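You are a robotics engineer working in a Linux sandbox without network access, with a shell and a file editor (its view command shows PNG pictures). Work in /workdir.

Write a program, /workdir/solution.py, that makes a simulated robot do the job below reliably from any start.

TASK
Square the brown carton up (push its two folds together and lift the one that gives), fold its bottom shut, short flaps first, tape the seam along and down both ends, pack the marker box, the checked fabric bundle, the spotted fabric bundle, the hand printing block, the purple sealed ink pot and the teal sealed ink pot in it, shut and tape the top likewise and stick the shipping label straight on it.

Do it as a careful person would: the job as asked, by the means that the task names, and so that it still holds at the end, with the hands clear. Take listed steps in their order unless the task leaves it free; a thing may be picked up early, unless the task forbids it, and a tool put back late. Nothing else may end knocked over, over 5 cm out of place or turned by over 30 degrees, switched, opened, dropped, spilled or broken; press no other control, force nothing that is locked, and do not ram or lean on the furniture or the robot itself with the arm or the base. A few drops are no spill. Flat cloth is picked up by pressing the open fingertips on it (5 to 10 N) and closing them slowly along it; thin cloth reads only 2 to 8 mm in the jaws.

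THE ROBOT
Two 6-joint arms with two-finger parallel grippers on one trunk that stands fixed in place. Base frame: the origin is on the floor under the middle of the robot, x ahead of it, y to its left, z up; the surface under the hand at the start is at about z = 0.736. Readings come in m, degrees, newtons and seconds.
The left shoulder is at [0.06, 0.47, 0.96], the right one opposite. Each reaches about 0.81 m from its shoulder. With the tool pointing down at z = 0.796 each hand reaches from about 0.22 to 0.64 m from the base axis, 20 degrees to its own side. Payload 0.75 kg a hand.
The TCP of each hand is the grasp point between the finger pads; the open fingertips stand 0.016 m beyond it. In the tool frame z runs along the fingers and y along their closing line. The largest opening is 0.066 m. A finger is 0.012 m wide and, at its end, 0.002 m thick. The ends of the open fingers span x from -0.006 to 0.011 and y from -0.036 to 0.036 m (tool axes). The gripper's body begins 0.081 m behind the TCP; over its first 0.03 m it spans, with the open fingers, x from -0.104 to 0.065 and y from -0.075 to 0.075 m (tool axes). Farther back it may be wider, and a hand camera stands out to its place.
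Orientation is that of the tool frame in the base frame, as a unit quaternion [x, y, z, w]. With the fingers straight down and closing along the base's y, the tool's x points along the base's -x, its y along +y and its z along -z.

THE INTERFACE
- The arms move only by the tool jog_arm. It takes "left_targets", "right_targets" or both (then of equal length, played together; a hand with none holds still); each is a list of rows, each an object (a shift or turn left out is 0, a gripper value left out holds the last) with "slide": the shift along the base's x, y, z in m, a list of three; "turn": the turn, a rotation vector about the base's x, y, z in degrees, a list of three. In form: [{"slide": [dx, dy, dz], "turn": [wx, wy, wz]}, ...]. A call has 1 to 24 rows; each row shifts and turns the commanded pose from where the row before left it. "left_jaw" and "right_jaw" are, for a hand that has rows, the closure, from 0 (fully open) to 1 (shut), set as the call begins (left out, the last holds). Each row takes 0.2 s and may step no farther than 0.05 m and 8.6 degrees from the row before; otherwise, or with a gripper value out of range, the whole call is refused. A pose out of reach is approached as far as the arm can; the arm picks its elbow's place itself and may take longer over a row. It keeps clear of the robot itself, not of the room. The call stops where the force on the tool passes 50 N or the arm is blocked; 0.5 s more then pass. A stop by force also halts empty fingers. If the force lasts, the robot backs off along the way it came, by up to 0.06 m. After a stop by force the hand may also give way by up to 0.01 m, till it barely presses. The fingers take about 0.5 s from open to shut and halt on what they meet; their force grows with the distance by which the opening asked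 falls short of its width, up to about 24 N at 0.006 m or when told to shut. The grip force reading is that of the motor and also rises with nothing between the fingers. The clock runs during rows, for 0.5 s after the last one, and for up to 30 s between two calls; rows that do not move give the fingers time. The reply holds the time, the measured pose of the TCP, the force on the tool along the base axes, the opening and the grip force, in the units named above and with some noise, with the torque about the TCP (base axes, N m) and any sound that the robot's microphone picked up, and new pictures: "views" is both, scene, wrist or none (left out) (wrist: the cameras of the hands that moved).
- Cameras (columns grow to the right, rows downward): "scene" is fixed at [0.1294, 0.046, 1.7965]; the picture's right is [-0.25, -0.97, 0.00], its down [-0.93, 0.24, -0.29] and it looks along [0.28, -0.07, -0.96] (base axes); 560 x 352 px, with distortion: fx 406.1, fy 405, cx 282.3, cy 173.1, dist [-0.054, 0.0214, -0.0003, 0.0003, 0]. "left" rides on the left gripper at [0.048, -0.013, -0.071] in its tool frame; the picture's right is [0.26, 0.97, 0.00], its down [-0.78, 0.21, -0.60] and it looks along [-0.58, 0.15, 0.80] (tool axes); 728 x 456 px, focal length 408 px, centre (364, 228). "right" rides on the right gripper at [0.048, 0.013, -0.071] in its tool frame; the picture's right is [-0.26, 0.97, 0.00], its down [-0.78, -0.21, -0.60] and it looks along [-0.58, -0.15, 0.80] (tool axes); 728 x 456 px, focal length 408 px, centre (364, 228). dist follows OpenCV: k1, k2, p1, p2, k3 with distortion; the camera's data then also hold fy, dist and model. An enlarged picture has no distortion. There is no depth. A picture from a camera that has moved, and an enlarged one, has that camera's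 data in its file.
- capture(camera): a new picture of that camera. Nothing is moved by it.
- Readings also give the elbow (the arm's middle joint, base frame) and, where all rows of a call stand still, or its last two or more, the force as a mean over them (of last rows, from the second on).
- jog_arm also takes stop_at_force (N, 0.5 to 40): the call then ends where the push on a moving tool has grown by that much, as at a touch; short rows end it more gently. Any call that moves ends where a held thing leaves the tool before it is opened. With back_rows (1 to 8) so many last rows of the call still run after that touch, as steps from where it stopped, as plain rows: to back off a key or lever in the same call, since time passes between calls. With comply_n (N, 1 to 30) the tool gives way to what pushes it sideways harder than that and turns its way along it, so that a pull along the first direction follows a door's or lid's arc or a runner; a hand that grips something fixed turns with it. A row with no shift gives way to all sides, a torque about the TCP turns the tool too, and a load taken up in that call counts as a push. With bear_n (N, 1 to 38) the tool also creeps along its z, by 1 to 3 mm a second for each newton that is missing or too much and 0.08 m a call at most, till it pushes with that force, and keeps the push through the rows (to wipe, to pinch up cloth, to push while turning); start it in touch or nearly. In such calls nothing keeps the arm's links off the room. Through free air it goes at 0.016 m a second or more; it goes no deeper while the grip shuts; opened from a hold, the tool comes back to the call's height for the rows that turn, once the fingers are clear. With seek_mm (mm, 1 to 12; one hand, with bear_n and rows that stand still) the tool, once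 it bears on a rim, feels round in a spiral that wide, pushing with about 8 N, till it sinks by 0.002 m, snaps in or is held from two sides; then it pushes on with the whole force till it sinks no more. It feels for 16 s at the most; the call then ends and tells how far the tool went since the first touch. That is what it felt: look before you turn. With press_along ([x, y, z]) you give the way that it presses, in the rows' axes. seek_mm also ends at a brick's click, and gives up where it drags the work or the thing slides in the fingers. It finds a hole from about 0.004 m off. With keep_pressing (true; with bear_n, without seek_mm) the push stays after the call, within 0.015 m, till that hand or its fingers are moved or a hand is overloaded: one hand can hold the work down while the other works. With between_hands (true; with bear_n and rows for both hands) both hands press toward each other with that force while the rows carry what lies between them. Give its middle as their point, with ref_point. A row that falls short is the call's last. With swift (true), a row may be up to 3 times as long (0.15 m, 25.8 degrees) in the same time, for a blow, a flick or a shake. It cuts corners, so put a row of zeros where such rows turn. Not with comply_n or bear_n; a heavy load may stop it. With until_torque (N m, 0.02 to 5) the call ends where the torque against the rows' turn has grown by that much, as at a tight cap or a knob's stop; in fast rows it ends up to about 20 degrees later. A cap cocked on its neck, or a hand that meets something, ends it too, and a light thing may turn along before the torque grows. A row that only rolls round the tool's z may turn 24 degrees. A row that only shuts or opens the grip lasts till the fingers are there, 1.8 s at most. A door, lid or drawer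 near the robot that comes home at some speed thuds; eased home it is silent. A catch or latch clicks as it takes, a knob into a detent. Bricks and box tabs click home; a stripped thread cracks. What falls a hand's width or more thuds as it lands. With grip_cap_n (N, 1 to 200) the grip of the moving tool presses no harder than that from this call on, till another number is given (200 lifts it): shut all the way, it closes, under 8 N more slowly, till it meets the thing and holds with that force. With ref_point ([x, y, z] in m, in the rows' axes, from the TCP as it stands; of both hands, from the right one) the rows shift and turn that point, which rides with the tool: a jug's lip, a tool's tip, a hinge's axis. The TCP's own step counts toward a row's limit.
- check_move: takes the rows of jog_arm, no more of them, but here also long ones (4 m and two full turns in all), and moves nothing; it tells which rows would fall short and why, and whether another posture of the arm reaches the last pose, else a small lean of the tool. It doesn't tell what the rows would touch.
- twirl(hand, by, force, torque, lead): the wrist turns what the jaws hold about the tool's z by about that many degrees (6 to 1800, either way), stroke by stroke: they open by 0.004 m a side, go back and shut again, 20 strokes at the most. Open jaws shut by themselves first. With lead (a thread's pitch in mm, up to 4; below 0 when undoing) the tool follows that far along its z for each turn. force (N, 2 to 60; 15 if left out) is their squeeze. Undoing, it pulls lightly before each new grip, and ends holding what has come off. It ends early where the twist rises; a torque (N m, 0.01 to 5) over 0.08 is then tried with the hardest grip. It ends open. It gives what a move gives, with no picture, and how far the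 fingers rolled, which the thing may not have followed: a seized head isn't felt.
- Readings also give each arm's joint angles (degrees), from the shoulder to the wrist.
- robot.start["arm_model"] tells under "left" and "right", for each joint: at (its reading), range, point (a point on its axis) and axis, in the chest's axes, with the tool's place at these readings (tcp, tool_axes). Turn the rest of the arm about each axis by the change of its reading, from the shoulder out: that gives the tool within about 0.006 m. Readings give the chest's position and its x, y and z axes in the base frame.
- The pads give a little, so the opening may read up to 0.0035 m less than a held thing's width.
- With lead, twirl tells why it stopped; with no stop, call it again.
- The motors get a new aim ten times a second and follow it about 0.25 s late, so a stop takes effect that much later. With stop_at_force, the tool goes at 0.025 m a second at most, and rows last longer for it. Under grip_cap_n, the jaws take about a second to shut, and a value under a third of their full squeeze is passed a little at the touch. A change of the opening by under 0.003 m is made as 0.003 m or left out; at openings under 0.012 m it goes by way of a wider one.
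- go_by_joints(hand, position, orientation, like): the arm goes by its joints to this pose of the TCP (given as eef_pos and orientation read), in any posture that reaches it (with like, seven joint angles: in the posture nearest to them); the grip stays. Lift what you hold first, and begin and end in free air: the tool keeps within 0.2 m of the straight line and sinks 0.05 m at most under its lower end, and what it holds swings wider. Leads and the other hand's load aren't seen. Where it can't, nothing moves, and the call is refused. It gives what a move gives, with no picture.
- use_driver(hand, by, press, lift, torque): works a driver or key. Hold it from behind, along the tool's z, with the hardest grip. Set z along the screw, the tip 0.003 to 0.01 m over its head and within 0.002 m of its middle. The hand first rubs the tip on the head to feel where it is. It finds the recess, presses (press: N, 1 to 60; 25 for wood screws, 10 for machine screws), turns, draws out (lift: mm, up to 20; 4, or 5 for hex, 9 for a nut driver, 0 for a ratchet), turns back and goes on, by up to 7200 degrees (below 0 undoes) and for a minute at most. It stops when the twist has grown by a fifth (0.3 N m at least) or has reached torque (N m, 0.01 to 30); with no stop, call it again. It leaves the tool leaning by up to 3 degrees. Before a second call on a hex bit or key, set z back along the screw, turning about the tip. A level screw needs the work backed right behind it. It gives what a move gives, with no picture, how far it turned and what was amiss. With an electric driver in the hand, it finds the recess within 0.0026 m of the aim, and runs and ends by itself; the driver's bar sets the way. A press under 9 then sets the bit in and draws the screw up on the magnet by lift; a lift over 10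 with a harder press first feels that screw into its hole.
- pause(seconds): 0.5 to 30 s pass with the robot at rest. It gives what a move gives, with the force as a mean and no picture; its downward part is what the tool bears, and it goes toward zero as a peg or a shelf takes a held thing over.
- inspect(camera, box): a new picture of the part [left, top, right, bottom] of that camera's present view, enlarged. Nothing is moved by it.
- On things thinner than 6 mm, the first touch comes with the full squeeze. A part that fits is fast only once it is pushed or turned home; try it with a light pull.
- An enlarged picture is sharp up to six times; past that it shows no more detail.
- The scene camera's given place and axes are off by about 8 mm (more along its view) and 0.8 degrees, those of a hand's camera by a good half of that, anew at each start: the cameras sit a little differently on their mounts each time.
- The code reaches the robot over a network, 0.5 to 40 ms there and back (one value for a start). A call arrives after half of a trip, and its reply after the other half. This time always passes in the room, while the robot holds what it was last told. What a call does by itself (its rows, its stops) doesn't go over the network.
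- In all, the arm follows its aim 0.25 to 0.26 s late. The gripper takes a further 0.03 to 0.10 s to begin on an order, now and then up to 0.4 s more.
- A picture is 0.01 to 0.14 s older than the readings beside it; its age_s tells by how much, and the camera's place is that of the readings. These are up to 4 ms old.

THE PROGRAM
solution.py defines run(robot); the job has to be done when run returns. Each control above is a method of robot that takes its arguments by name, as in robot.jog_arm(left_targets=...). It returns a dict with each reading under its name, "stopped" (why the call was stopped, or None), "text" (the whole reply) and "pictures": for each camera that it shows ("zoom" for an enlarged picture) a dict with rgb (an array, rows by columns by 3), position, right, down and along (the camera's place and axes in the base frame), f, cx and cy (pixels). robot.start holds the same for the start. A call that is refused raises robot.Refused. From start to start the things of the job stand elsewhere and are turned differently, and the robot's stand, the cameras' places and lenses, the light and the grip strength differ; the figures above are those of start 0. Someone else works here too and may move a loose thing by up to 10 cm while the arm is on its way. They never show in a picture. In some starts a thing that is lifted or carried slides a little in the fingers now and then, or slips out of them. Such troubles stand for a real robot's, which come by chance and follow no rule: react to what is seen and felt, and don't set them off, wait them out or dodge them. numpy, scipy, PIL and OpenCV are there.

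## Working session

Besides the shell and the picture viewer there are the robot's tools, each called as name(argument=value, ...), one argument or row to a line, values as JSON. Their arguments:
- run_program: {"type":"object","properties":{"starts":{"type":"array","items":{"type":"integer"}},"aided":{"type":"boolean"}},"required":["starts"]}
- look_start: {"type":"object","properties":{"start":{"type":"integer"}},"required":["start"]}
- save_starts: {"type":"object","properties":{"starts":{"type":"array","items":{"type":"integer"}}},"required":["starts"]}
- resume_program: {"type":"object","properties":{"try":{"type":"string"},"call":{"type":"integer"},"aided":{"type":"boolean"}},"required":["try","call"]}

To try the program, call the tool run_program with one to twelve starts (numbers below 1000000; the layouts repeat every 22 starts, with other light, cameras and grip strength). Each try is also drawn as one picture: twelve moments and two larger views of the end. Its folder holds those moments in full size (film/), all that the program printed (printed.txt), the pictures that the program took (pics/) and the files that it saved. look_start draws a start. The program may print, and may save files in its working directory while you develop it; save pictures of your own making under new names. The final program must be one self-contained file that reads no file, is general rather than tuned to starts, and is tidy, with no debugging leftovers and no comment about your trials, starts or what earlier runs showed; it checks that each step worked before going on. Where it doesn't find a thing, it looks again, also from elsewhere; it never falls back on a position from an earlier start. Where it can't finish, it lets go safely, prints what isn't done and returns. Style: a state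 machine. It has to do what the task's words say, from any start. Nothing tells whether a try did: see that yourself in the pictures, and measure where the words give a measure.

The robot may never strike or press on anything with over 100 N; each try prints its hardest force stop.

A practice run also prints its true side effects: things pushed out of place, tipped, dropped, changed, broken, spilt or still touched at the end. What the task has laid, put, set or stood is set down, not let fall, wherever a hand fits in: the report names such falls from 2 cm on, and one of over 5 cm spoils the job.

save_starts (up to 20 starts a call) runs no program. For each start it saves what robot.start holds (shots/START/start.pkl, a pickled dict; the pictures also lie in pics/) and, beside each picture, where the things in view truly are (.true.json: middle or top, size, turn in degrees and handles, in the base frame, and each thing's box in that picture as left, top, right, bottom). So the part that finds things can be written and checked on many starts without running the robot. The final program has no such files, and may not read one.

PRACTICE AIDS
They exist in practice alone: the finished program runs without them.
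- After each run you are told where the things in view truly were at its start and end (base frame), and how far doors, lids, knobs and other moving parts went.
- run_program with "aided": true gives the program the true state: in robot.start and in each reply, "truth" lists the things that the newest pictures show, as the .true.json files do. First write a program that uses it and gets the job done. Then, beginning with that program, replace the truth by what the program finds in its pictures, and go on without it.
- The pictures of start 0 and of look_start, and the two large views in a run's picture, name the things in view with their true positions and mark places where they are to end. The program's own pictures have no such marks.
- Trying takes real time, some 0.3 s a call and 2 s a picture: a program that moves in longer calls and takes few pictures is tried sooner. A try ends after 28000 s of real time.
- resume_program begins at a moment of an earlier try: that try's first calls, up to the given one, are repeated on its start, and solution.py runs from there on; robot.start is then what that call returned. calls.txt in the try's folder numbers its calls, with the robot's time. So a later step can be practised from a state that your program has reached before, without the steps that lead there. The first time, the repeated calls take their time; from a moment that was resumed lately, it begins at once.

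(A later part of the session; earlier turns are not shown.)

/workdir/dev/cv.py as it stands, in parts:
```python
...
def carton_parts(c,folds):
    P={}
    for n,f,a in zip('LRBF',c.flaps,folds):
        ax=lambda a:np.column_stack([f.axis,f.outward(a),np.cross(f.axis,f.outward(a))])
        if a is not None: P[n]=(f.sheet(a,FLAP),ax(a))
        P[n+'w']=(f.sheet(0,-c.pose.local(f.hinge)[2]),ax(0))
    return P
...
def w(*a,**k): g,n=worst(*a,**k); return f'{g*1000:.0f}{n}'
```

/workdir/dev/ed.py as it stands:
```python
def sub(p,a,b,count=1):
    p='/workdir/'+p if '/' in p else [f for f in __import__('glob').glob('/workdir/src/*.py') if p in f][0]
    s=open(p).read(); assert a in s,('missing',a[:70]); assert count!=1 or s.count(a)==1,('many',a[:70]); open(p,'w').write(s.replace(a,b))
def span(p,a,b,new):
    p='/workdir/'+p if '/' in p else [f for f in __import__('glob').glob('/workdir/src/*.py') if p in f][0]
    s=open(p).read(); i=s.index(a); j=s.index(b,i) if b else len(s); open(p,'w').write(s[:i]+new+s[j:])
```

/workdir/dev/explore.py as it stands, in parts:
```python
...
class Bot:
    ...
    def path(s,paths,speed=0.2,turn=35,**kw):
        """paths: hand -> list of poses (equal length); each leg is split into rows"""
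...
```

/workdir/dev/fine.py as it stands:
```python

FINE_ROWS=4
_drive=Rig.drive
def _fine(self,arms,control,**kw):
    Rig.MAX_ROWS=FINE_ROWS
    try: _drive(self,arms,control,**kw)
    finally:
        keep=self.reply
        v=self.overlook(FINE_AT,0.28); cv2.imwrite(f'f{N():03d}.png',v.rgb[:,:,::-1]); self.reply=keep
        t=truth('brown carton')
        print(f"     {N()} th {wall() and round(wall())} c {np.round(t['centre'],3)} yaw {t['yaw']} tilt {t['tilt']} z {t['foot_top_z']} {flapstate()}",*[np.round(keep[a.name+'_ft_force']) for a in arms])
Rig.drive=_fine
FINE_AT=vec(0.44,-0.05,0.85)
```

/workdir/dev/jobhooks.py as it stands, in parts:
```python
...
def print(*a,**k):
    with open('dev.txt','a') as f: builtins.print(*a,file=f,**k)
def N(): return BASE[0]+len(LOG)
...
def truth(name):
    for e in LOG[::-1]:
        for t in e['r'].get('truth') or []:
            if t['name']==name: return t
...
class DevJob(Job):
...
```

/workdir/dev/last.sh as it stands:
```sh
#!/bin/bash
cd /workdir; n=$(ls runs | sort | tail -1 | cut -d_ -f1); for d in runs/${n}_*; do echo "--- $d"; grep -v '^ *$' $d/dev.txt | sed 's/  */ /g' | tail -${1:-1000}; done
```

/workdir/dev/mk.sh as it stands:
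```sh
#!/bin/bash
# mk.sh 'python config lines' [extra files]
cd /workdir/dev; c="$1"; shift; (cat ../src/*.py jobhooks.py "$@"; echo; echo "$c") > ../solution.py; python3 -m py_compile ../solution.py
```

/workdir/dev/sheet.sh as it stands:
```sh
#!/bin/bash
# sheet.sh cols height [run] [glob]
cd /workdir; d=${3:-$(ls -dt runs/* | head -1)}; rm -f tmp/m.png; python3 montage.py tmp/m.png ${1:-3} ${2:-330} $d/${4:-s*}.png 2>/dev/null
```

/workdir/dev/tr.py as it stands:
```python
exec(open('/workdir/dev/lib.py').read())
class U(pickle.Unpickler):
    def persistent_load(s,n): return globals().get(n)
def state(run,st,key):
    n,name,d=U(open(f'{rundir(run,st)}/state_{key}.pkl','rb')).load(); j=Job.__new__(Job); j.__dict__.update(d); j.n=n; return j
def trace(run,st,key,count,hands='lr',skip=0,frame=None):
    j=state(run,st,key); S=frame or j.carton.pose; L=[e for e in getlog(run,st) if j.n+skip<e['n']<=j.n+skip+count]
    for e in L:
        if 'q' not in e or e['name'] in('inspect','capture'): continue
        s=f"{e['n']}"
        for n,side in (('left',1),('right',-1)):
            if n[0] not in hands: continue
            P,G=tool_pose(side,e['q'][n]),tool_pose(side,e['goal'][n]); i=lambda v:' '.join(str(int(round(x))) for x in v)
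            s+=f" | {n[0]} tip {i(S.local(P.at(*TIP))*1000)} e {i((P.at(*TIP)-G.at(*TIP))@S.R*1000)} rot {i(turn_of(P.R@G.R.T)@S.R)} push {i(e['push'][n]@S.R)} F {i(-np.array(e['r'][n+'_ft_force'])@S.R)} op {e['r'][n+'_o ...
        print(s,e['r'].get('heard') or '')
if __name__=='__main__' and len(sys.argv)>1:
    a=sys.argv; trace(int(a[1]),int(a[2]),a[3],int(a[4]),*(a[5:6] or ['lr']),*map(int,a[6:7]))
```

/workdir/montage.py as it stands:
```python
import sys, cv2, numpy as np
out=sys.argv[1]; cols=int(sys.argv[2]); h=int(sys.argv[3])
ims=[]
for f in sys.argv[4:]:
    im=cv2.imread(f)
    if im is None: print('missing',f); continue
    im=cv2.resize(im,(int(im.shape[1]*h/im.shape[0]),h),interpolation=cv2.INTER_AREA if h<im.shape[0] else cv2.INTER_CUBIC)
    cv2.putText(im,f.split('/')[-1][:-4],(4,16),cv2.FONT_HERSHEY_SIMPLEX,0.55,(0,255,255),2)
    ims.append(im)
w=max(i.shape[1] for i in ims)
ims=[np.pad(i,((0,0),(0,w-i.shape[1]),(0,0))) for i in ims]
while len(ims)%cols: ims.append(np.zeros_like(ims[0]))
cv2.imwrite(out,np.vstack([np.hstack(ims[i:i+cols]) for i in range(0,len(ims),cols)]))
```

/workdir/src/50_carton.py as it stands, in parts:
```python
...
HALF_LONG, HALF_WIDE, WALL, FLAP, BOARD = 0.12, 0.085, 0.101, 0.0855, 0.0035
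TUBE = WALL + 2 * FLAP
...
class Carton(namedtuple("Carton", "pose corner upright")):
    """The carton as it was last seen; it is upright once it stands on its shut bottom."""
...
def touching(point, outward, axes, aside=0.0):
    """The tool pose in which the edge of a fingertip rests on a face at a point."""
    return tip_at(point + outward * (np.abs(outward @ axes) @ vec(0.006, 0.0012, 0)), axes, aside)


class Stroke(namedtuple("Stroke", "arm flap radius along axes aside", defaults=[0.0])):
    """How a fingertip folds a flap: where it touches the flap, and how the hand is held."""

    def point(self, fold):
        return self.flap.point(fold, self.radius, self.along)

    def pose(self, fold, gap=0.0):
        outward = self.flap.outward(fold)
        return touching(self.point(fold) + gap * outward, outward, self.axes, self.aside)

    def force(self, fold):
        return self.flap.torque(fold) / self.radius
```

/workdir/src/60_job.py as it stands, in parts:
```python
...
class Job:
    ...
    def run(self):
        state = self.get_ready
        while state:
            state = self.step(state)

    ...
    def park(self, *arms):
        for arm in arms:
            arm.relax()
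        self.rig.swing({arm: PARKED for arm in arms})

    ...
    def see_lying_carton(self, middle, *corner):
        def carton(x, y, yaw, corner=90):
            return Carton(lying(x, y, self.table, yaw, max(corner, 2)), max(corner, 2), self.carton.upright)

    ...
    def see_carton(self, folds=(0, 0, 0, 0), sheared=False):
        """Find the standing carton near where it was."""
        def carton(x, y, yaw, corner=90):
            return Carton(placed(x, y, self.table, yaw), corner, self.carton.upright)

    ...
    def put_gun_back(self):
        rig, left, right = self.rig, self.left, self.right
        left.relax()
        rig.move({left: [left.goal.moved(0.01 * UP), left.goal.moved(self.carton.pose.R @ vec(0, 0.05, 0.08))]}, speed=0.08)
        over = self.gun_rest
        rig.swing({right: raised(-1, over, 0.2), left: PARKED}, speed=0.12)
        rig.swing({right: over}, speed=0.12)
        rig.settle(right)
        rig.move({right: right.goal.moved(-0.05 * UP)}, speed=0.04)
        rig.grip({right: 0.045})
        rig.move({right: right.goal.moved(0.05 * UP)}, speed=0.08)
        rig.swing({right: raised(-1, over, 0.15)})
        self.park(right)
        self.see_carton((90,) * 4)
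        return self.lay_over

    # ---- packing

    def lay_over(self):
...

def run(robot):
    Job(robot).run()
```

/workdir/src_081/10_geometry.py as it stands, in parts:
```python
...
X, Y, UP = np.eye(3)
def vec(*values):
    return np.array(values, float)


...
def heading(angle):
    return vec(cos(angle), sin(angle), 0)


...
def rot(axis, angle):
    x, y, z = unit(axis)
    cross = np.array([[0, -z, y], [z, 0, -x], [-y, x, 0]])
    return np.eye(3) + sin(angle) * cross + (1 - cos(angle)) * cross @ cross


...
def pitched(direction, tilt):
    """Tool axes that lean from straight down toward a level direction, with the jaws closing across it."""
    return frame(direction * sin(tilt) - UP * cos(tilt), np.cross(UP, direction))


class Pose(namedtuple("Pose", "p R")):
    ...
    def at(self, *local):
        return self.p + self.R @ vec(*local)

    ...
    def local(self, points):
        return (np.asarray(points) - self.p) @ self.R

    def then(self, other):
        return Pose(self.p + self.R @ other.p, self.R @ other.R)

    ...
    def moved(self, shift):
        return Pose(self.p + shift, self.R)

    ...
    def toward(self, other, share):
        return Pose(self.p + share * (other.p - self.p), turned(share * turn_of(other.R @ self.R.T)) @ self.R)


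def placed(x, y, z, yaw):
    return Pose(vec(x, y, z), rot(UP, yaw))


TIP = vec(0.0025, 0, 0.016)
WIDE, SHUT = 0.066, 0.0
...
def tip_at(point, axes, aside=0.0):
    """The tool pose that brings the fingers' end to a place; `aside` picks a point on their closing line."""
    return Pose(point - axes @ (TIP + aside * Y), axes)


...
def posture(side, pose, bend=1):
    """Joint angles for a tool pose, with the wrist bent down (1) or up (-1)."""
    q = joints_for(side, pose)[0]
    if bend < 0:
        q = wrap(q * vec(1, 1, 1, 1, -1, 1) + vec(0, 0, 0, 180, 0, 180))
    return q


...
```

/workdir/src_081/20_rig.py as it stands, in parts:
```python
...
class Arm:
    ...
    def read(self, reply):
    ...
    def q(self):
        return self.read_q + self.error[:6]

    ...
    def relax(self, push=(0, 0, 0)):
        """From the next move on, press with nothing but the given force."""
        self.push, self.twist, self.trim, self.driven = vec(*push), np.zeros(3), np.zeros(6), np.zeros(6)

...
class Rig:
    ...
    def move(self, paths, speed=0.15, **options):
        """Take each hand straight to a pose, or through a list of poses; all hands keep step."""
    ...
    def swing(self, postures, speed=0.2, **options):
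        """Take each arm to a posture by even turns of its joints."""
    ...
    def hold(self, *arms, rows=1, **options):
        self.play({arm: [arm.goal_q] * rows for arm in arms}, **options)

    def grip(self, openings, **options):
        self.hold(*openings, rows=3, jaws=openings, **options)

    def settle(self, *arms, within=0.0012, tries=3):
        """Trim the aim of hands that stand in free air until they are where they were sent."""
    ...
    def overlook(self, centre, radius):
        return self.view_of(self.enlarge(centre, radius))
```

```bash
cd /workdir; cat > tmp/e.py <<'EOF'
exec(open('/workdir/dev/ed.py').read())
sub('60_','''        return self.lay_over

    # ---- packing
''','''        return self.turn_straight

    # ---- turning the carton over

    def turn_straight(self):
        """Turn the carton on the table with a fingertip at each end, until its front faces the robot."""
        rig, arms, start = self.rig, self.rig.arms, self.carton.pose
        end = placed(start.p[0], self.first_site.p[1], start.p[2], -2)

        def hands(*poses, gap=0.0):
            return {arm: [pose.then(touching(arm.side * vec(0.055, HALF_LONG + BOARD + gap, 0) + 0.12 * UP, arm.side * Y,
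                                             pitched(heading(-90 * arm.side - 0.3 * pose.yaw), 50)))
                          for pose in poses] for arm in arms}

        rig.swing({arm: posture(arm.side, path[0]) for arm, path in hands(start.moved(0.12 * UP), gap=0.025).items()},
                  jaws=dict.fromkeys(arms, SHUT))
        rig.move(hands(start, gap=0.012), speed=0.1)
        rig.move(hands(*(start.toward(end, done) for done in np.linspace(0, 1, 8))), speed=0.05)
        rig.move(hands(end, end.moved(0.12 * UP), gap=0.02), speed=0.1)
        self.park(*arms)
        self.carton = self.carton._replace(pose=end)
        self.see_carton((90,) * 4)
        return self.lay_over
''')
EOF
python3 tmp/e.py; cat > dev/t.py <<'EOF'
exec(open('/workdir/dev/cv.py').read())
for yaw in (53,35,18,0):
    c=Carton(placed(0.42,-0.054,0.736,yaw),90,False); P=carton_parts(c,(90,)*4)
    for side in (1,-1):
      for z,pitch,k in ((0.12,50,0.3),(0.16,30,0.3)):
        h=c.pose.then(touching(side * vec(0.055, HALF_LONG + BOARD, 0) + z * UP, side * Y,pitched(heading(-90 * side - k * yaw), pitch)))
        print(yaw,side,pitch,posture(side,h).round(),w(h,0,P),end=' | ')
    print()
EOF
python3 dev/t.py
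```

```text
53 1 50 [  55.   17.  124. -172.   11.  174.] 8f+Lw | 53 1 30 [ 55.  14. 106.  -2.  30.   3.] 2f+Lw | 53 -1 50 [  17.   51.   59.   46.   91. -118.] 8f+Rw | 53 -1 30 [  23.   41.   61.   29.   87. -108.] 2f+Rw | 
35 1 50 [  42.   20.  119.  109.   19. -125.] 9f+Lw | 35 1 30 [ 45.  17. 102.  18.  34. -33.] 2f+Lw | 35 -1 50 [  16.   36.   88.   52.   74. -122.] 9f+Rw | 35 -1 30 [  23.   28.   85.   32.   72. -103.] 2f+Rw | 
18 1 50 [  34.   26.  107.   80.   32. -110.] 10f+Lw | 18 1 30 [ 39.  24.  91.  27.  44. -54.] 3f+Lw | 18 -1 50 [  17.   26.  108.   61.   61. -124.] 10f+Rw | 18 -1 30 [ 25.  17. 102.  35.  59. -95.] 3f+Rw | 
0 1 50 [  29.   37.   87.   64.   48. -103.] 11f+Lw | 0 1 30 [ 35.  35.  73.  29.  58. -67.] 4f+Lw | 0 -1 50 [  22.   16.  125.   76.   47. -128.] 11f+Rw | 0 -1 30 [ 31.   8. 115.  36.  47. -82.] 4f+Rw | 
```

```bash
cd /workdir; cat > tmp/e.py <<'EOF'
exec(open('/workdir/dev/ed.py').read())
sub('60_','+ 0.12 * UP, arm.side * Y,','+ 0.165 * UP, arm.side * Y,')
sub('60_','0.3 * pose.yaw), 50)))','0.3 * pose.yaw), 33)))')
sub('60_','''hands(start.moved(0.12 * UP), gap=0.025).items()},
                  jaws=dict.fromkeys(arms, SHUT))
        rig.move(hands(start, gap=0.012), speed=0.1)
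        rig.move(hands(*''','''hands(start.moved(0.08 * UP), gap=0.025).items()},
                  jaws=dict.fromkeys(arms, SHUT))
        rig.move(hands(start, gap=0.012), speed=0.1)
        rig.move(hands(*''')
sub('60_','hands(end, end.moved(0.12 * UP), gap=0.02)','hands(end, end.moved(0.08 * UP), gap=0.02)')
EOF
python3 tmp/e.py; cat > dev/x.py <<'EOF'

def xp(self):
    rig, arms = self.rig, self.rig.arms; L,R=arms
    start = self.carton.pose.then(placed(-0.06, 0, 0.115, 0))
    def hands(pivot, gap, pitch, roll, aside, dz):
        return {a: pivot.then(touching(a.side*(HALF_LONG + BOARD + gap) * Y+dz*UP, a.side*Y, pitched(-a.side*Y,pitch)@rot(UP,roll*a.side), aside*a.side)) for a in arms}
    def carry(pivot, F, *k):
        for arm in arms: arm.push_point, arm.push = TIP, -F * arm.side * pivot.R[:, 1]
        rig.move(hands(pivot,0,*k), speed=0.02)
    def st(tag):
        v=rig.overlook(self.carton.middle,0.24); t=truth('brown carton'); cv2.imwrite(f's{N():03d}.png',v.rgb[:,:,::-1])
        print(N(),tag,t['centre'],t['tilt'],t['foot_top_z'],[ (self.carton.pose.local(a.pose.at(*TIP))*1000).round() for a in arms])
    for tag,op,k in (('shut90',0,(90,0,0,0)),('shut100',0,(98,0,0,0.03)),('pad',WIDE,(68,90,0.033,0.025)),('pad45',WIDE,(48,90,0.033,0.04))):
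      try:
        print([posture(arm.side, p).round() for arm, p in hands(start, 0.025,*k).items()])
        rig.swing({arm: posture(arm.side, p) for arm, p in hands(start.moved(0.12 * UP), 0.03,*k).items()}, jaws=dict.fromkeys(arms, op))
        rig.move(hands(start, 0.014,*k), speed=0.1); rig.settle(*arms)
        rig.move(hands(start,0,*k), speed=0.02); carry(start,6,*k); st(tag)
        for h in (0.02,): carry(start.moved(h*UP),6,*k); st(h)
        carry(start,6,*k)
        for a in arms: a.relax()
        rig.move(hands(start, 0.03,*k), speed=0.05)
        rig.move(hands(start.moved(0.12*UP), 0.03,*k))
      except Trouble as e: print(tag,e)
DevJob.lay_over=xp
EOF
dev/mk.sh "RESUME=('081_start1','end','turn_straight')" x.py
```

```text
(no output)
```

resume_program(
  try="081_start1",
  call=268,
  aided=true,
)

```text
start 1: the program ran to its end; ended at 457 s after 47 calls; force stops 0; side effects: none; picture: runs/085_start1/film.png
truly, at the start (base frame, m): brown carton middle [0.454, 0.067, 0.736], turned -85.0 degrees; marker box middle [0.611, 0.305, 0.744], turned -89.0 degrees; brown carton inside top [0.41, 0.064, 0.822], turned -85.0 degrees; checked fabric bundle middle [0.352, 0.35, 0.75], turned -80.0 degrees; spotted fabric bundle middle [0.496, 0.361, 0.75], turned -80.0 degrees; hand printing block middle [0.514, 0.263, 0.755], turned -77.0 degrees; sealed ink pot middle [0.335, 0.248, 0.754], turned -65.0 degrees; sealed ink pot middle [0.424, 0.255, 0.754], turned -65.0 degrees; shipping label middle [0.492, -0.471, 0.809], turned -85.0 degrees; brown carton back bottom flap middle [0.374, -0.11, 0.745], turned to 0.0 degrees (shut 90.0, open 0.0); brown carton back wall middle [0.468, -0.102, 0.745], turned to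 178.0 degrees (shut 90.0, open 0.0); brown carton front bottom flap middle [0.361, 0.06, 0.736], turned to 0.0 degrees (shut 90.0, open 0.0); brown carton left bottom flap middle [0.362, 0.095, 0.743], turned to 0.0 degrees (shut 90.0, open 0.0); brown carton left wall middle [0.452, 0.102, 0.743], turned to 2.0 degrees (shut 90.0, open 0.0); brown carton back top flap middle [0.561, -0.095, 0.745], turned to 0.0 degrees (shut 90.0, open 0.0); tissue paper pack middle [0.536, 0.56, 0.749], turned -83.0 degrees
truly, at the end (base frame, m): brown carton middle [0.384, -0.081, 0.87], turned -79.0 degrees; marker box middle [0.611, 0.305, 0.744], turned -89.0 degrees; brown carton inside top [0.469, -0.065, 0.915], turned -79.0 degrees; checked fabric bundle middle [0.352, 0.35, 0.75], turned -80.0 degrees; spotted fabric bundle middle [0.496, 0.361, 0.75], turned -80.0 degrees; hand printing block middle [0.514, 0.263, 0.755], turned -77.0 degrees; sealed ink pot middle [0.335, 0.248, 0.754], turned -65.0 degrees; sealed ink pot middle [0.424, 0.255, 0.754], turned -65.0 degrees; shipping label middle [0.492, -0.471, 0.809], turned -85.0 degrees; brown carton left bottom flap middle [0.454, 0.009, 0.917], turned to 89.9 degrees (shut 90.0, open 0.0); brown carton right bottom flap middle [0.487, -0.145, 0.917], turned to 89.9 degrees (shut 90.0, open 0.0); brown carton left wall middle [0.447, 0.052, 0.87], turned to 87.7 degrees (shut 90.0, open 0.0); brown carton right wall middle [0.493, -0.188, 0.87], turned to 87.7 degrees (shut 90.0, open 0.0); brown carton front bottom flap middle [0.427, -0.073, 0.921], turned to 90.1 degrees (shut 90.0, open 0.0); brown carton back bottom flap middle [0.514, -0.063, 0.921], turned to 90.2 degrees (shut 90.0, open 0.0); brown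 carton right top flap middle [0.493, -0.187, 0.78], turned to 1.2 degrees (shut 90.0, open 0.0)
truly, parts that move: brown carton back bottom flap turns from 90 (shut) to 0 (open) degrees: 0 at the start, 0 to 90.3 on the way, 90.2 at the end; brown carton back wall turns from 90 (shut) to 0 (open) degrees: 178 at the start, 92.3 to 178 on the way, 92.3 at the end; brown carton front bottom flap turns from 90 (shut) to 0 (open) degrees: 0 at the start, 0 to 90.2 on the way, 90.1 at the end; brown carton left bottom flap turns from 90 (shut) to 0 (open) degrees: 0 at the start, 0 to 90 on the way, 89.9 at the end; brown carton left wall turns from 90 (shut) to 0 (open) degrees: 2 at the start, 2 to 87.7 on the way, 87.7 at the end; brown carton back top flap turns from 90 (shut) to 0 (open) degrees: 0 at the start, 0 to 0 on the way, 0 at the end; brown carton right bottom flap turns from 90 (shut) to 0 (open) degrees: 90 at the start, 89.9 to 90 on the way, 89.9 at the end; brown carton right wall turns from 90 (shut) to 0 (open) degrees: 87.7 at the start, 87.7 to 87.7 on the way, 87.7 at the end
```

```bash
cd /workdir; dev/last.sh | cut -c1-170; dev/sheet.sh 4 250
```

```text
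--- runs/085_start1
== 268 turn_straight t=377 k=0.72
 card 0.97 table 0.017 274 seen [ 0.476 -0.066] 10 th 90/None err [-0. -1. -1.] -0.8 t90 
== 274 xp t=393 k=0.72
[array([ 33., 44., 117., 131., 77., -166.]), array([ 5., 50., 99., 85., 93., -149.])]
281 shut90 [0.391, -0.082, 0.87] 90 [0.82, 0.921] [array([-60., 124., 115.]), array([ -59., -124., 114.])]
283 0.02 [0.396, -0.082, 0.891] 97 [0.84, 0.942] [array([-60., 122., 133.]), array([ -56., -126., 131.])]
[array([ 33., 44., 117., 133., 85., -166.]), array([ 5., 50., 99., 90., 100., -149.])]
293 shut100 [0.39, -0.082, 0.87] 90 [0.82, 0.921] [array([-57., 124., 144.]), array([ -58., -126., 145.])]
295 0.02 [0.391, -0.083, 0.893] 98 [0.843, 0.943] [array([-56., 123., 163.]), array([ -57., -126., 164.])]
[array([ 33., 31., 121., 120., 51., 116.]), array([ 5., 38., 103., 72., 76., 130.])]
306 pad [0.386, -0.082, 0.87] 90 [0.82, 0.921] [array([-59., 137., 110.]), array([ -61., -137., 108.])]
308 0.02 [0.386, -0.083, 0.87] 90 [0.82, 0.921] [array([-58., 136., 130.]), array([ -61., -138., 129.])]
[array([ 37., 20., 116., 81., 31., 159.]), array([ 9., 27., 103., 55., 65., 148.])]
pad45 the left hand cannot reach [0.38 0.1 0.96]
 lb90 rb90 fb90 bb90
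end 315
```

```bash
cd /workdir; cat > tmp/e.py <<'EOF'
exec(open('/workdir/dev/ed.py').read())
sub('50_','''class Stroke(''','''def at_corners(side, pose, gap=0.0):
    """A hand's pose with its open jaws astride the back left or the front right edge of a carton."""
    skew = 25 + 0.4 * pose.yaw
    way = -side * heading(90 - skew)
    between = side * (vec(HALF_WIDE + BOARD, HALF_LONG + BOARD, 0) - WIDE / 2 * heading(skew)) + 0.125 * UP
    return pose.then(tip_at(between - 0.003 * way + side * gap * heading(45), pitched(way, 55)))


def at_ends(side, pivot, gap=0.0):
    """A hand's pose with its shut fingers on an end wall; the camera is on top, since only that way the pads touch."""
    outward = side * Y
    return pivot.then(touching((HALF_LONG + BOARD + gap) * outward, outward, pitched(outward, -62)))


class Stroke(''')
span('60_','    def turn_straight','def run(robot)','''    def carry_between(self, hold, way, force, toward):
        """Take the carton between the hands, as `hold` places them, through a list of frames and let it go."""
        rig, arms = self.rig, self.rig.arms

        def hands(pose, gap=0.0):
            return {arm: hold(arm.side, pose, gap) for arm in arms}

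        rig.swing({arm: posture(arm.side, pose) for arm, pose in hands(way[0].moved(0.12 * UP), 0.03).items()})
        rig.move(hands(way[0], 0.015), speed=0.1)
        rig.settle(*arms, within=0.002)
        rig.move(hands(way[0]), speed=0.02)
        for pose in way:
            for arm in arms:
                arm.push_point, arm.push = TIP, force * arm.side * pose.R @ toward
            rig.move(hands(pose), speed=0.04)
        for arm in arms:
            arm.relax()
        rig.move(hands(way[-1], 0.02), speed=0.03)
        rig.move(hands(way[-1].moved(0.11 * UP), 0.04))
        self.park(*arms)

    def turn_straight(self):
        """Turn the carton on the table until its front faces the robot."""
        start, end = self.carton.pose, self.first_site.moved(0.01 * X)
        self.rig.grip(dict.fromkeys(self.rig.arms, WIDE))
        self.carry_between(at_corners, [start.toward(end, done) for done in np.linspace(0, 1, 6)], 3, -heading(50))
        self.carton = self.carton._replace(pose=end)
        self.see_carton((90,) * 4)
        return self.lay_over

    def lay_over(self):
        """Lift the carton between two fingertips near its front, so that it swings onto its back, and lay it down."""
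        ahead, height = 0.066, 0.118
        start = self.carton.pose.then(placed(-ahead, 0, height, 0))
        end = placed(0.42, self.first_site.p[1], self.table + HALF_WIDE + BOARD + ahead, 0)
        top = start.toward(end, 0.7)
        self.rig.grip(dict.fromkeys(self.rig.arms, SHUT))
        self.carry_between(at_ends, [start, top.moved((self.table + 0.21 - top.p[2]) * UP), end], 6, -Y)
        self.carton = self.carton._replace(upright=True)
        self.see_lying_carton(end.at(TUBE / 2 - FLAP - height, 0, -ahead))
        return self.stand_up


''')
EOF
python3 tmp/e.py; cat > dev/t.py <<'EOF'
exec(open('/workdir/dev/cv.py').read())
for yaw,x in ((53,0.41),(35,.41),(18,.41),(-4,.395),(-4,.43)):
    c=Carton(placed(x,-0.07,0.736,yaw),90,False); P=carton_parts(c,(90,)*4)
    for side in (1,-1):
        h=at_corners(side,c.pose)
        print(yaw,side,posture(side,h).round(),posture(side,at_corners(side,c.pose.moved(0.11*UP),0.04)).round()[2],w(h,WIDE,P,0),end=' | ')
    print()
for p in ((0.33,-0.05,0.854),(0.42,-0.05,0.95),(0.42,-0.12,0.89),(0.33,-0.12,0.854)):
    print([posture(s,at_ends(s,placed(*p,-2))).round() for s in (1,-1)])
EOF
python3 dev/t.py;  dev/mk.sh "SNAPS='all'; RESUME=('081_start1','end','turn_straight'); FINE_ROWS=8" fine.py
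```

```text
53 1 [  41.   25.  113.   96.   34. -125.] 114.0 -0f+Bw | 53 -1 [  15.   30.  102.   67.   62. -124.] 97.0 -0f+Fw | 
35 1 [  34.   31.  101.   78.   46. -117.] 99.0 -0f-Lw | 35 -1 [  16.   22.  118.   79.   51. -130.] 116.0 -0f-Rw | 
18 1 [  31.   39.   84.   66.   59. -112.] 79.0 -0f-Lw | 18 -1 [  21.   15.  131.   96.   42. -137.] 131.0 -0f-Rw | 
-4 1 [  30.   53.   58.   57.   76. -106.] 40.0 -0f-Lw | -4 -1 [  36.    6.  146.  136.   32. -157.] 146.0 -0f-Rw | 
-4 1 [ 28.  62.  40.  56.  83. -99.] 12.0 -0f-Lw | -4 -1 [  31.   10.  140.  127.   32. -150.] 141.0 -0f-Rw | 
[array([ 36.,  26., 122., 102.,  49.,  37.]), array([ 22.,  19., 137.,  99.,  55.,  28.])]
[array([ 29.,  23., 100.,  77.,  54.,  68.]), array([ 16.,  14., 115.,  77.,  59.,  59.])]
[array([36., 35., 92., 84., 47., 64.]), array([  5.,  20., 120.,  76.,  64.,  44.])]
[array([ 44.,  31., 111., 105.,  43.,  43.]), array([  7.,  17., 140.,  87.,  61.,  26.])]
```

```bash
cd /workdir; cat > tmp/e.py <<'EOF'
exec(open('/workdir/dev/ed.py').read())
sub('50_','skew = 25 + 0.4 * pose.yaw','skew = 18 + 0.45 * pose.yaw')
sub('50_','side * gap * heading(45)','side * gap * heading(60)')
sub('60_','self.first_site.moved(0.01 * X)','placed(self.first_site.p[0], -0.05, self.table, 8)')
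sub('60_','hands(way[-1].moved(0.11 * UP), 0.04)','hands(way[-1].moved(0.1 * UP), 0.03)')
sub('60_','hands(way[0].moved(0.12 * UP), 0.03)','hands(way[0].moved(0.11 * UP), 0.03)')
EOF
python3 tmp/e.py; cat > dev/t.py <<'EOF'
exec(open('/workdir/dev/cv.py').read())
for yaw,x in ((53,0.41),(45,.45),(8,.385),(8,.42)):
    c=Carton(placed(x,-0.05,0.736,yaw),90,False); P=carton_parts(c,(90,)*4)
    for side in (1,-1):
        h=at_corners(side,c.pose)
        print(yaw,side,posture(side,h).round(),posture(side,at_corners(side,c.pose.moved(0.1*UP),0.03)).round()[2],w(h,WIDE,P,0),end=' | ')
    print()
EOF
python3 dev/t.py;  dev/mk.sh "SNAPS='all'; RESUME=('081_start1','end','turn_straight'); FINE_ROWS=8" fine.py
```

```text
53 1 [  40.   22.  118.  104.   32. -130.] 119.0 -0f-Lw | 53 -1 [  17.   33.   96.   65.   64. -122.] 90.0 -0f-Rw | 
45 1 [  34.   28.  106.   86.   39. -119.] 107.0 -0f-Lw | 45 -1 [  16.   35.   93.   65.   63. -119.] 88.0 -0f-Rw | 
8 1 [  29.   37.   90.   67.   59. -115.] 86.0 -0f-Lw | 8 -1 [  28.   11.  137.  105.   39. -142.] 136.0 -0f-Rw | 
8 1 [  27.   42.   80.   64.   62. -111.] 76.0 -0f-Lw | 8 -1 [  25.   15.  131.   99.   40. -137.] 130.0 -0f-Rw | 
```

resume_program(
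  try="081_start1",
  call=268,
  aided=true,
)

```text
start 1: the program ran to its end; ended at 448 s after 95 calls; force stops 0; side effects: kit carton is still touched; picture: runs/086_start1/film.png
truly, at the start (base frame, m): brown carton middle [0.454, 0.067, 0.736], turned -85.0 degrees; marker box middle [0.611, 0.305, 0.744], turned -89.0 degrees; brown carton inside top [0.41, 0.064, 0.822], turned -85.0 degrees; checked fabric bundle middle [0.352, 0.35, 0.75], turned -80.0 degrees; spotted fabric bundle middle [0.496, 0.361, 0.75], turned -80.0 degrees; hand printing block middle [0.514, 0.263, 0.755], turned -77.0 degrees; sealed ink pot middle [0.335, 0.248, 0.754], turned -65.0 degrees; sealed ink pot middle [0.424, 0.255, 0.754], turned -65.0 degrees; shipping label middle [0.492, -0.471, 0.809], turned -85.0 degrees; brown carton back bottom flap middle [0.374, -0.11, 0.745], turned to 0.0 degrees (shut 90.0, open 0.0); brown carton back wall middle [0.468, -0.102, 0.745], turned to 178.0 degrees (shut 90.0, open 0.0); brown carton front bottom flap middle [0.361, 0.06, 0.736], turned to 0.0 degrees (shut 90.0, open 0.0); brown carton left bottom flap middle [0.362, 0.095, 0.743], turned to 0.0 degrees (shut 90.0, open 0.0); brown carton left wall middle [0.452, 0.102, 0.743], turned to 2.0 degrees (shut 90.0, open 0.0); brown carton back top flap middle [0.561, -0.095, 0.745], turned to 0.0 degrees (shut 90.0, open 0.0); tissue paper pack middle [0.536, 0.56, 0.749], turned -83.0 degrees
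truly, at the end (base frame, m): brown carton middle [0.373, -0.085, 0.874], turned -75.0 degrees; marker box middle [0.611, 0.305, 0.744], turned -89.0 degrees; brown carton inside top [0.458, -0.063, 0.917], turned -75.0 degrees; checked fabric bundle middle [0.352, 0.35, 0.75], turned -80.0 degrees; spotted fabric bundle middle [0.496, 0.361, 0.75], turned -80.0 degrees; hand printing block middle [0.514, 0.263, 0.755], turned -77.0 degrees; sealed ink pot middle [0.335, 0.248, 0.754], turned -65.0 degrees; sealed ink pot middle [0.424, 0.255, 0.754], turned -65.0 degrees; shipping label middle [0.492, -0.471, 0.809], turned -85.0 degrees; brown carton front bottom flap middle [0.416, -0.073, 0.924], turned to 90.2 degrees (shut 90.0, open 0.0); brown carton right bottom flap middle [0.48, -0.141, 0.919], turned to 89.9 degrees (shut 90.0, open 0.0); brown carton front top flap middle [0.37, -0.085, 0.78], turned to -0.7 degrees (shut 90.0, open 0.0); brown carton left bottom flap middle [0.437, 0.01, 0.919], turned to 89.9 degrees (shut 90.0, open 0.0); brown carton back bottom flap middle [0.502, -0.058, 0.922], turned to 90.2 degrees (shut 90.0, open 0.0); brown carton right wall middle [0.488, -0.184, 0.872], turned to 87.8 degrees (shut 90.0, open 0.0); brown carton left wall middle [0.427, 0.052, 0.872], turned to 87.8 degrees (shut 90.0, open 0.0)
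truly, parts that move: brown carton back bottom flap turns from 90 (shut) to 0 (open) degrees: 0 at the start, 0 to 90.3 on the way, 90.2 at the end; brown carton back wall turns from 90 (shut) to 0 (open) degrees: 178 at the start, 92.2 to 178 on the way, 92.2 at the end; brown carton front bottom flap turns from 90 (shut) to 0 (open) degrees: 0 at the start, 0 to 90.2 on the way, 90.2 at the end; brown carton left bottom flap turns from 90 (shut) to 0 (open) degrees: 0 at the start, 0 to 90 on the way, 89.9 at the end; brown carton left wall turns from 90 (shut) to 0 (open) degrees: 2 at the start, 2 to 87.8 on the way, 87.8 at the end; brown carton back top flap turns from 90 (shut) to 0 (open) degrees: 0 at the start, 0 to 0 on the way, 0 at the end; brown carton right bottom flap turns from 90 (shut) to 0 (open) degrees: 90 at the start, 89.9 to 90 on the way, 89.9 at the end; brown carton right wall turns from 90 (shut) to 0 (open) degrees: 87.7 at the start, 87.7 to 87.8 on the way, 87.8 at the end
```

```bash
cd /workdir; dev/last.sh | sed 's/[lrfb]b90 //g' | cut -c1-90 | awk '{k=$5 $6 $7 $8 $10 $12; if (k!=p) print; p=k}'; dev/sheet.sh 4 250
```

```text
== 268 turn_straight t=377 k=0.72
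 270 th None c [ 0.365 -0.122 0.87 ] yaw -36.0 tilt 90 z [0.82, 0.921] [6. 2. 5.] [-1. 0. 
 290 th 88 c [ 0.35 -0.118 0.87 ] yaw -41.0 tilt 90 z [0.82, 0.921] [-9. 6. 2.] [13. 2. -6
 292 th 88 c [ 0.336 -0.11 0.87 ] yaw -49.0 tilt 90 z [0.82, 0.921] [-10. 7. 2.] [12. -0. 
 294 th 88 c [ 0.323 -0.1 0.87 ] yaw -57.0 tilt 90 z [0.82, 0.921] [-10. 8. 3.] [12. -0. -
 296 th 88 c [ 0.312 -0.089 0.87 ] yaw -65.0 tilt 90 z [0.82, 0.921] [-12. 8. 3.] [11. -1.
 298 th 88 c [ 0.299 -0.069 0.87 ] yaw -77.0 tilt 90 z [0.82, 0.921] [-11. 8. 2.] [ 8. -0.
 card 0.97 table 0.014 309 seen [ 0.384 -0.052] 12 th 90/88 err [ 0. -1. -1.] -0.9 t90 
== 310 lay_over t=407 k=0.72
 312 th None c [ 0.299 -0.069 0.87 ] yaw -77.0 tilt 90 z [0.82, 0.921] [5. 1. 3.] [-2. 0. 
 328 th 88 c [ 0.299 -0.074 0.87 ] yaw -77.0 tilt 90 z [0.82, 0.921] [-3. 8. -9.] [ 1. -7.
 330 th 88 c [ 0.309 -0.073 0.876] yaw -81.0 tilt 90 z [0.825, 0.927] [-2. 7. -7.] [ 1. -6
 332 th 88 c [ 0.328 -0.07 0.903] yaw -83.0 tilt 90 z [0.852, 0.955] [-10. 12. -0.] [ 1. -
 334 th 88 c [ 0.321 -0.069 0.87 ] yaw -85.0 tilt 90 z [0.82, 0.921] [-7. 4. 9.] [-8. -2. 
 336 th 88 c [ 0.337 -0.067 0.87 ] yaw -85.0 tilt 90 z [0.819, 0.92] [-8. 1. 20.] [-7. -4.
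 338 th 88 c [ 0.333 -0.069 0.87 ] yaw -84.0 tilt 90 z [0.82, 0.921] [2. 1. 3.] [2. 1. 3.]
 card 0.94 table 0.052 347 seen [ 0.515 -0.055] 4 th 90/None err [ 128. 10. -135.] -2.1 t9
== 348 stand_up1 t=436 k=0.72
 350 th 88 c [ 0.333 -0.069 0.87 ] yaw -84.0 tilt 90 z [0.82, 0.921] [1. 0. 4.]
 360 th 88 c [ 0.356 -0.09 0.871] yaw -75.0 tilt 90 z [0.82, 0.922] [-6. -7. 3.]
 362 th 88 c [ 0.373 -0.085 0.874] yaw -75.0 tilt 91 z [0.824, 0.925] [0. 0. 2.]
stand_up: the right hand does not hold the flap
 bb90
```

```bash
cd /workdir; python3 dev/tr.py 86 1 lay_over 14 lr 12 | cut -c1-200; d=runs/086_start1; python3 montage.py tmp/m.png 4 260 $d/f328.png $d/f330.png $d/f332.png $d/f334.png
```

```text
323 | l tip -65 129 118 e 1 3 0 rot 0 0 0 push 0 0 0 F 3 -7 -4 op 0.0 | r tip -67 -127 117 e -1 -1 -1 rot 0 0 0 push 0 0 0 F 2 1 -1 op 0.0 
325 | l tip -65 128 118 e 1 2 0 rot 0 0 0 push 0 -6 0 F 4 -15 -5 op 0.0 | r tip -66 -126 117 e 0 0 -1 rot 0 0 0 push 0 6 0 F 4 9 -2 op 0.0 
327 | l tip -35 123 150 e -56 12 -60 rot 1 0 6 push -1 -6 0 F 1 -9 9 op 0.0 | r tip -50 -131 150 e -34 8 -60 rot 0 0 5 push 1 6 0 F 1 7 8 op 0.0 
329 | l tip -3 117 184 e -24 6 -26 rot 0 0 3 push -1 -6 0 F 0 -7 7 op 0.0 | r tip -33 -135 183 e -17 4 -27 rot 0 0 3 push 1 6 0 F 0 6 8 op 0.0 
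331 | l tip 22 112 211 e 1 1 1 rot 0 0 1 push -1 -6 0 F 7 -14 0 op 0.0 | r tip -18 -139 210 e -2 0 0 rot 0 0 0 push 1 6 0 F 0 5 8 op 0.0 
333 | l tip 33 97 193 e -26 -6 39 rot -1 -1 0 push -1 -6 0 F 6 -5 -9 op 0.0 | r tip -9 -127 189 e -14 17 35 rot 1 0 3 push 1 6 0 F 8 0 -8 op 0.0 
335 | l tip 49 83 191 e -10 -20 36 rot -4 -1 -1 push -1 -6 0 F 8 -3 -20 op 0.0 | r tip 11 -129 188 e 5 15 33 rot 3 -3 0 push 1 6 0 F 7 2 -27 op 0.0 
```

View /workdir/tmp/m.png

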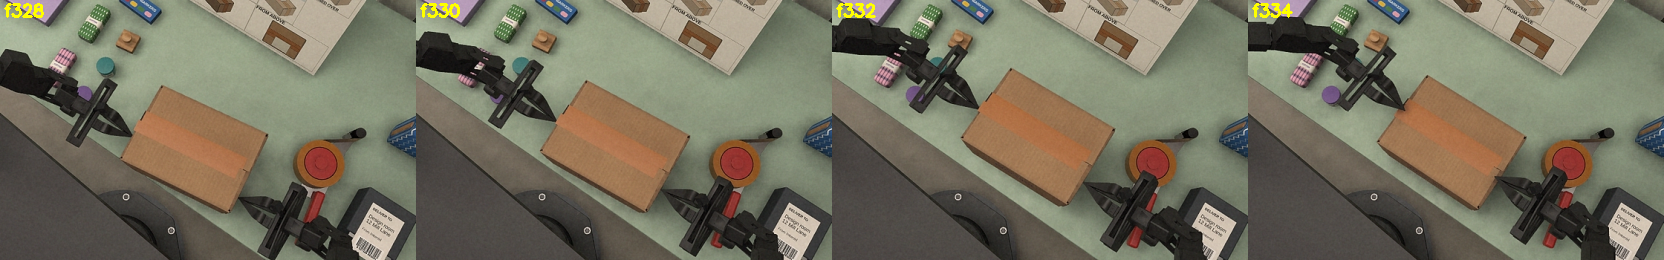

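```bash
cd /workdir; cat > dev/x.py <<'EOF'

def xp(self):
    rig, arms = self.rig, self.rig.arms; L,R=arms
    def hands(pivot, gap, pitch, off):
        return {a: pivot.then(touching(a.side*(HALF_LONG + BOARD + gap) * Y, a.side*Y, pitched(heading(-a.side*(90-off)),pitch))) for a in arms}
    def carry(pivot, F, *k):
        for arm in arms: arm.push_point, arm.push = TIP, -F * arm.side * pivot.R[:, 1]
        rig.move(hands(pivot,0,*k), speed=0.03)
    def st(tag):
        v=rig.overlook(self.carton.middle,0.24); t=truth('brown carton')
        print(N(),tag,t['centre'],t['tilt'],[ (self.carton.pose.local(a.pose.at(*TIP))*1000).round() for a in arms],L.q.round()[3:],R.q.round()[3:])
    start = self.carton.pose.then(placed(-0.055, 0, 0.14, 0))
    rig.swing({arm: posture(arm.side, p,-1) for arm, p in hands(start.moved(0.12 * UP), 0.03,82,0).items()}, jaws=dict.fromkeys(arms, 0))
    for F,k in ((6,(84,0)),(6,(78,0)),(6,(70,0)),(6,(90,6)),(6,(90,14)),(3,(90,0)),(6,(84,4))):
      try:
        rig.move(hands(start, 0.014,*k), speed=0.1); rig.settle(*arms,within=0.002)
        rig.move(hands(start,0,*k), speed=0.02); carry(start,F,*k)
        carry(start.moved(0.02*UP),F,*k); st((F,k))
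        carry(start,F,*k)
        for a in arms: a.relax()
        rig.move(hands(start, 0.014,*k), speed=0.05)
      except Trouble as e: print(k,e)
DevJob.xp=xp
EOF
dev/mk.sh "RESUME=('086_start1','lay_over','xp')" x.py
```

```text
(no output)
```

resume_program(
  try="086_start1",
  call=310,
  aided=true,
)

```text
start 1: the program ran to its end; ended at 470 s after 58 calls; force stops 0; side effects: none; picture: runs/087_start1/film.png
truly, at the start (base frame, m): brown carton middle [0.454, 0.067, 0.736], turned -85.0 degrees; marker box middle [0.611, 0.305, 0.744], turned -89.0 degrees; brown carton inside top [0.41, 0.064, 0.822], turned -85.0 degrees; checked fabric bundle middle [0.352, 0.35, 0.75], turned -80.0 degrees; spotted fabric bundle middle [0.496, 0.361, 0.75], turned -80.0 degrees; hand printing block middle [0.514, 0.263, 0.755], turned -77.0 degrees; sealed ink pot middle [0.335, 0.248, 0.754], turned -65.0 degrees; sealed ink pot middle [0.424, 0.255, 0.754], turned -65.0 degrees; shipping label middle [0.492, -0.471, 0.809], turned -85.0 degrees; brown carton back bottom flap middle [0.374, -0.11, 0.745], turned to 0.0 degrees (shut 90.0, open 0.0); brown carton back wall middle [0.468, -0.102, 0.745], turned to 178.0 degrees (shut 90.0, open 0.0); brown carton front bottom flap middle [0.361, 0.06, 0.736], turned to 0.0 degrees (shut 90.0, open 0.0); brown carton left bottom flap middle [0.362, 0.095, 0.743], turned to 0.0 degrees (shut 90.0, open 0.0); brown carton left wall middle [0.452, 0.102, 0.743], turned to 2.0 degrees (shut 90.0, open 0.0); brown carton back top flap middle [0.561, -0.095, 0.745], turned to 0.0 degrees (shut 90.0, open 0.0); tissue paper pack middle [0.536, 0.56, 0.749], turned -83.0 degrees
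truly, at the end (base frame, m): brown carton middle [0.253, -0.088, 0.866], turned -72.0 degrees; marker box middle [0.611, 0.305, 0.744], turned -89.0 degrees; brown carton inside top [0.335, -0.062, 0.913], turned -72.0 degrees; checked fabric bundle middle [0.352, 0.35, 0.75], turned -80.0 degrees; spotted fabric bundle middle [0.496, 0.361, 0.75], turned -80.0 degrees; hand printing block middle [0.514, 0.263, 0.755], turned -77.0 degrees; sealed ink pot middle [0.335, 0.248, 0.754], turned -65.0 degrees; sealed ink pot middle [0.424, 0.255, 0.754], turned -65.0 degrees; shipping label middle [0.492, -0.471, 0.809], turned -85.0 degrees; brown carton left wall middle [0.3, 0.052, 0.868], turned to 87.7 degrees (shut 90.0, open 0.0); brown carton right wall middle [0.374, -0.181, 0.869], turned to 87.7 degrees (shut 90.0, open 0.0); brown carton left bottom flap middle [0.31, 0.01, 0.915], turned to 89.8 degrees (shut 90.0, open 0.0); brown carton right bottom flap middle [0.361, -0.139, 0.915], turned to 89.8 degrees (shut 90.0, open 0.0); brown carton right top flap middle [0.376, -0.179, 0.779], turned to 1.1 degrees (shut 90.0, open 0.0); brown carton front bottom flap middle [0.293, -0.075, 0.918], turned to 90.1 degrees (shut 90.0, open 0.0); brown carton back bottom flap middle [0.378, -0.055, 0.92], turned to 90.1 degrees (shut 90.0, open 0.0)
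truly, parts that move: brown carton back bottom flap turns from 90 (shut) to 0 (open) degrees: 0 at the start, 0 to 90.3 on the way, 90.1 at the end; brown carton back wall turns from 90 (shut) to 0 (open) degrees: 178 at the start, 92.3 to 178 on the way, 92.3 at the end; brown carton front bottom flap turns from 90 (shut) to 0 (open) degrees: 0 at the start, 0 to 90.2 on the way, 90.1 at the end; brown carton left bottom flap turns from 90 (shut) to 0 (open) degrees: 0 at the start, 0 to 90 on the way, 89.8 at the end; brown carton left wall turns from 90 (shut) to 0 (open) degrees: 2 at the start, 2 to 87.7 on the way, 87.7 at the end; brown carton back top flap turns from 90 (shut) to 0 (open) degrees: 0 at the start, 0 to 0 on the way, 0 at the end; brown carton right bottom flap turns from 90 (shut) to 0 (open) degrees: 90 at the start, 89.8 to 90 on the way, 89.8 at the end; brown carton right wall turns from 90 (shut) to 0 (open) degrees: 87.7 at the start, 87.7 to 87.7 on the way, 87.7 at the end
```

```bash
cd /workdir; dev/last.sh | cut -c1-190
```

```text
--- runs/087_start1
== 310 xp t=407 k=0.72
321 (6, (84, 0)) [0.3, -0.069, 0.895] 98 [array([-54., 126., 160.]), array([ -52., -124., 159.])] [-34. -68. 11.] [-92. -84. 28.]
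328 (6, (78, 0)) [0.296, -0.072, 0.895] 99 [array([-55., 125., 159.]), array([ -57., -125., 161.])] [-37. -58. 14.] [-96. -79. 32.]
335 (6, (70, 0)) [0.294, -0.072, 0.87] 90 [array([-57., 126., 158.]), array([ -55., -126., 161.])] [-42. -45. 21.] [-101. -73. 38.]
343 (6, (90, 6)) [0.296, -0.075, 0.889] 90 [array([-54., 122., 158.]), array([ -53., -127., 160.])] [-22. -78. 5.] [-84. -87. 21.]
350 (6, (90, 14)) [0.292, -0.073, 0.895] 99 [array([-55., 124., 157.]), array([ -54., -125., 159.])] [ -8. -78. 2.] [-75. -85. 16.]
358 (3, (90, 0)) [0.289, -0.074, 0.899] 100 [array([-53., 124., 160.]), array([ -53., -125., 159.])] [-33. -78. 8.] [-90. -90. 25.]
365 (6, (84, 4)) [0.272, -0.08, 0.898] 99 [array([-55., 123., 159.]), array([ -53., -126., 158.])] [-28. -68. 9.] [-89. -82. 26.]
 lb90 rb90 fb90 bb90
end 368
```

```bash
cd /workdir; cat > tmp/e.py <<'EOF'
exec(open('/workdir/dev/ed.py').read())
span('50_','def at_ends','class Stroke','''def at_ends(side, pivot, gap=0.0):
    """A hand's pose with its shut fingers on an end wall; their ends only grip when they meet it nearly square."""
    outward = side * Y
    return pivot.then(touching((HALF_LONG + BOARD + gap) * outward, outward, pitched(-outward, 83)))


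''')
sub('60_','def carry_between(self, hold, way, force, toward):','def carry_between(self, hold, way, push, bend):')
sub('60_','posture(arm.side, pose) for arm, pose in hands(way[0]','posture(arm.side, pose, bend) for arm, pose in hands(way[0]')
sub('60_','force * arm.side * pose.R @ toward','arm.side * pose.R @ push')
sub('60_','3, -heading(50))','-3 * heading(50), 1)')
sub('60_','end], 6, -Y)','end], -4.5 * Y, -1)')
sub('60_','ahead, height = 0.066, 0.118','ahead, height = 0.064, 0.124')
EOF
python3 tmp/e.py; dev/mk.sh "SNAPS='all'; RESUME=('086_start1','lay_over'); FINE_ROWS=5" fine.py
```

```text
(no output)
```

resume_program(
  try="086_start1",
  call=310,
  aided=true,
)

```text
start 1: the program ran to its end; ended at 484 s after 116 calls; force stops 0; side effects: kit carton front top is still touched; picture: runs/088_start1/film.png
truly, at the start (base frame, m): brown carton middle [0.454, 0.067, 0.736], turned -85.0 degrees; marker box middle [0.611, 0.305, 0.744], turned -89.0 degrees; brown carton inside top [0.41, 0.064, 0.822], turned -85.0 degrees; checked fabric bundle middle [0.352, 0.35, 0.75], turned -80.0 degrees; spotted fabric bundle middle [0.496, 0.361, 0.75], turned -80.0 degrees; hand printing block middle [0.514, 0.263, 0.755], turned -77.0 degrees; sealed ink pot middle [0.335, 0.248, 0.754], turned -65.0 degrees; sealed ink pot middle [0.424, 0.255, 0.754], turned -65.0 degrees; shipping label middle [0.492, -0.471, 0.809], turned -85.0 degrees; brown carton back bottom flap middle [0.374, -0.11, 0.745], turned to 0.0 degrees (shut 90.0, open 0.0); brown carton back wall middle [0.468, -0.102, 0.745], turned to 178.0 degrees (shut 90.0, open 0.0); brown carton front bottom flap middle [0.361, 0.06, 0.736], turned to 0.0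 degrees (shut 90.0, open 0.0); brown carton left bottom flap middle [0.362, 0.095, 0.743], turned to 0.0 degrees (shut 90.0, open 0.0); brown carton left wall middle [0.452, 0.102, 0.743], turned to 2.0 degrees (shut 90.0, open 0.0); brown carton back top flap middle [0.561, -0.095, 0.745], turned to 0.0 degrees (shut 90.0, open 0.0); tissue paper pack middle [0.536, 0.56, 0.749], turned -83.0 degrees
truly, at the end (base frame, m): brown carton middle [0.475, -0.074, 0.788], turned -94.0 degrees; marker box middle [0.611, 0.305, 0.744], turned -89.0 degrees; brown carton inside top [0.389, -0.068, 0.743], turned -94.0 degrees; checked fabric bundle middle [0.352, 0.35, 0.75], turned -80.0 degrees; spotted fabric bundle middle [0.496, 0.361, 0.75], turned -80.0 degrees; hand printing block middle [0.514, 0.263, 0.755], turned -77.0 degrees; sealed ink pot middle [0.335, 0.248, 0.754], turned -65.0 degrees; sealed ink pot middle [0.424, 0.255, 0.754], turned -65.0 degrees; shipping label middle [0.492, -0.471, 0.809], turned -85.0 degrees; brown carton front top flap middle [0.475, -0.072, 0.882], turned to -0.0 degrees (shut 90.0, open 0.0); brown carton right top flap middle [0.38, -0.19, 0.88], turned to 1.2 degrees (shut 90.0, open 0.0); brown carton right wall middle [0.379, -0.192, 0.79], turned to 87.7 degrees (shut 90.0, open 0.0); brown carton front bottom flap middle [0.432, -0.071, 0.737], turned to 90.1 degrees (shut 90.0, open 0.0); brown carton back top flap middle [0.302, -0.066, 0.882], turned to 0.9 degrees (shut 90.0, open 0.0); brown carton right bottom flap middle [0.381, -0.15, 0.742], turned to 89.8 degrees (shut 90.0, open 0.0); brown carton left top flap middle [0.397, 0.053, 0.876], turned to -1.0 degrees (shut 90.0, open 0.0)
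truly, parts that move: brown carton back bottom flap turns from 90 (shut) to 0 (open) degrees: 0 at the start, 0 to 90.2 on the way, 90.2 at the end; brown carton back wall turns from 90 (shut) to 0 (open) degrees: 178 at the start, 92.3 to 178 on the way, 92.3 at the end; brown carton front bottom flap turns from 90 (shut) to 0 (open) degrees: 0 at the start, 0 to 90.2 on the way, 90.1 at the end; brown carton left bottom flap turns from 90 (shut) to 0 (open) degrees: 0 at the start, 0 to 90 on the way, 89.9 at the end; brown carton left wall turns from 90 (shut) to 0 (open) degrees: 2 at the start, 2 to 87.7 on the way, 87.7 at the end; brown carton back top flap turns from 90 (shut) to 0 (open) degrees: 0 at the start, 0 to 0.9 on the way, 0.9 at the end; brown carton right bottom flap turns from 90 (shut) to 0 (open) degrees: 90 at the start, 89.8 to 90 on the way, 89.8 at the end; brown carton right wall turns from 90 (shut) to 0 (open) degrees: 87.7 at the start, 87.7 to 87.7 on the way, 87.7 at the end
```

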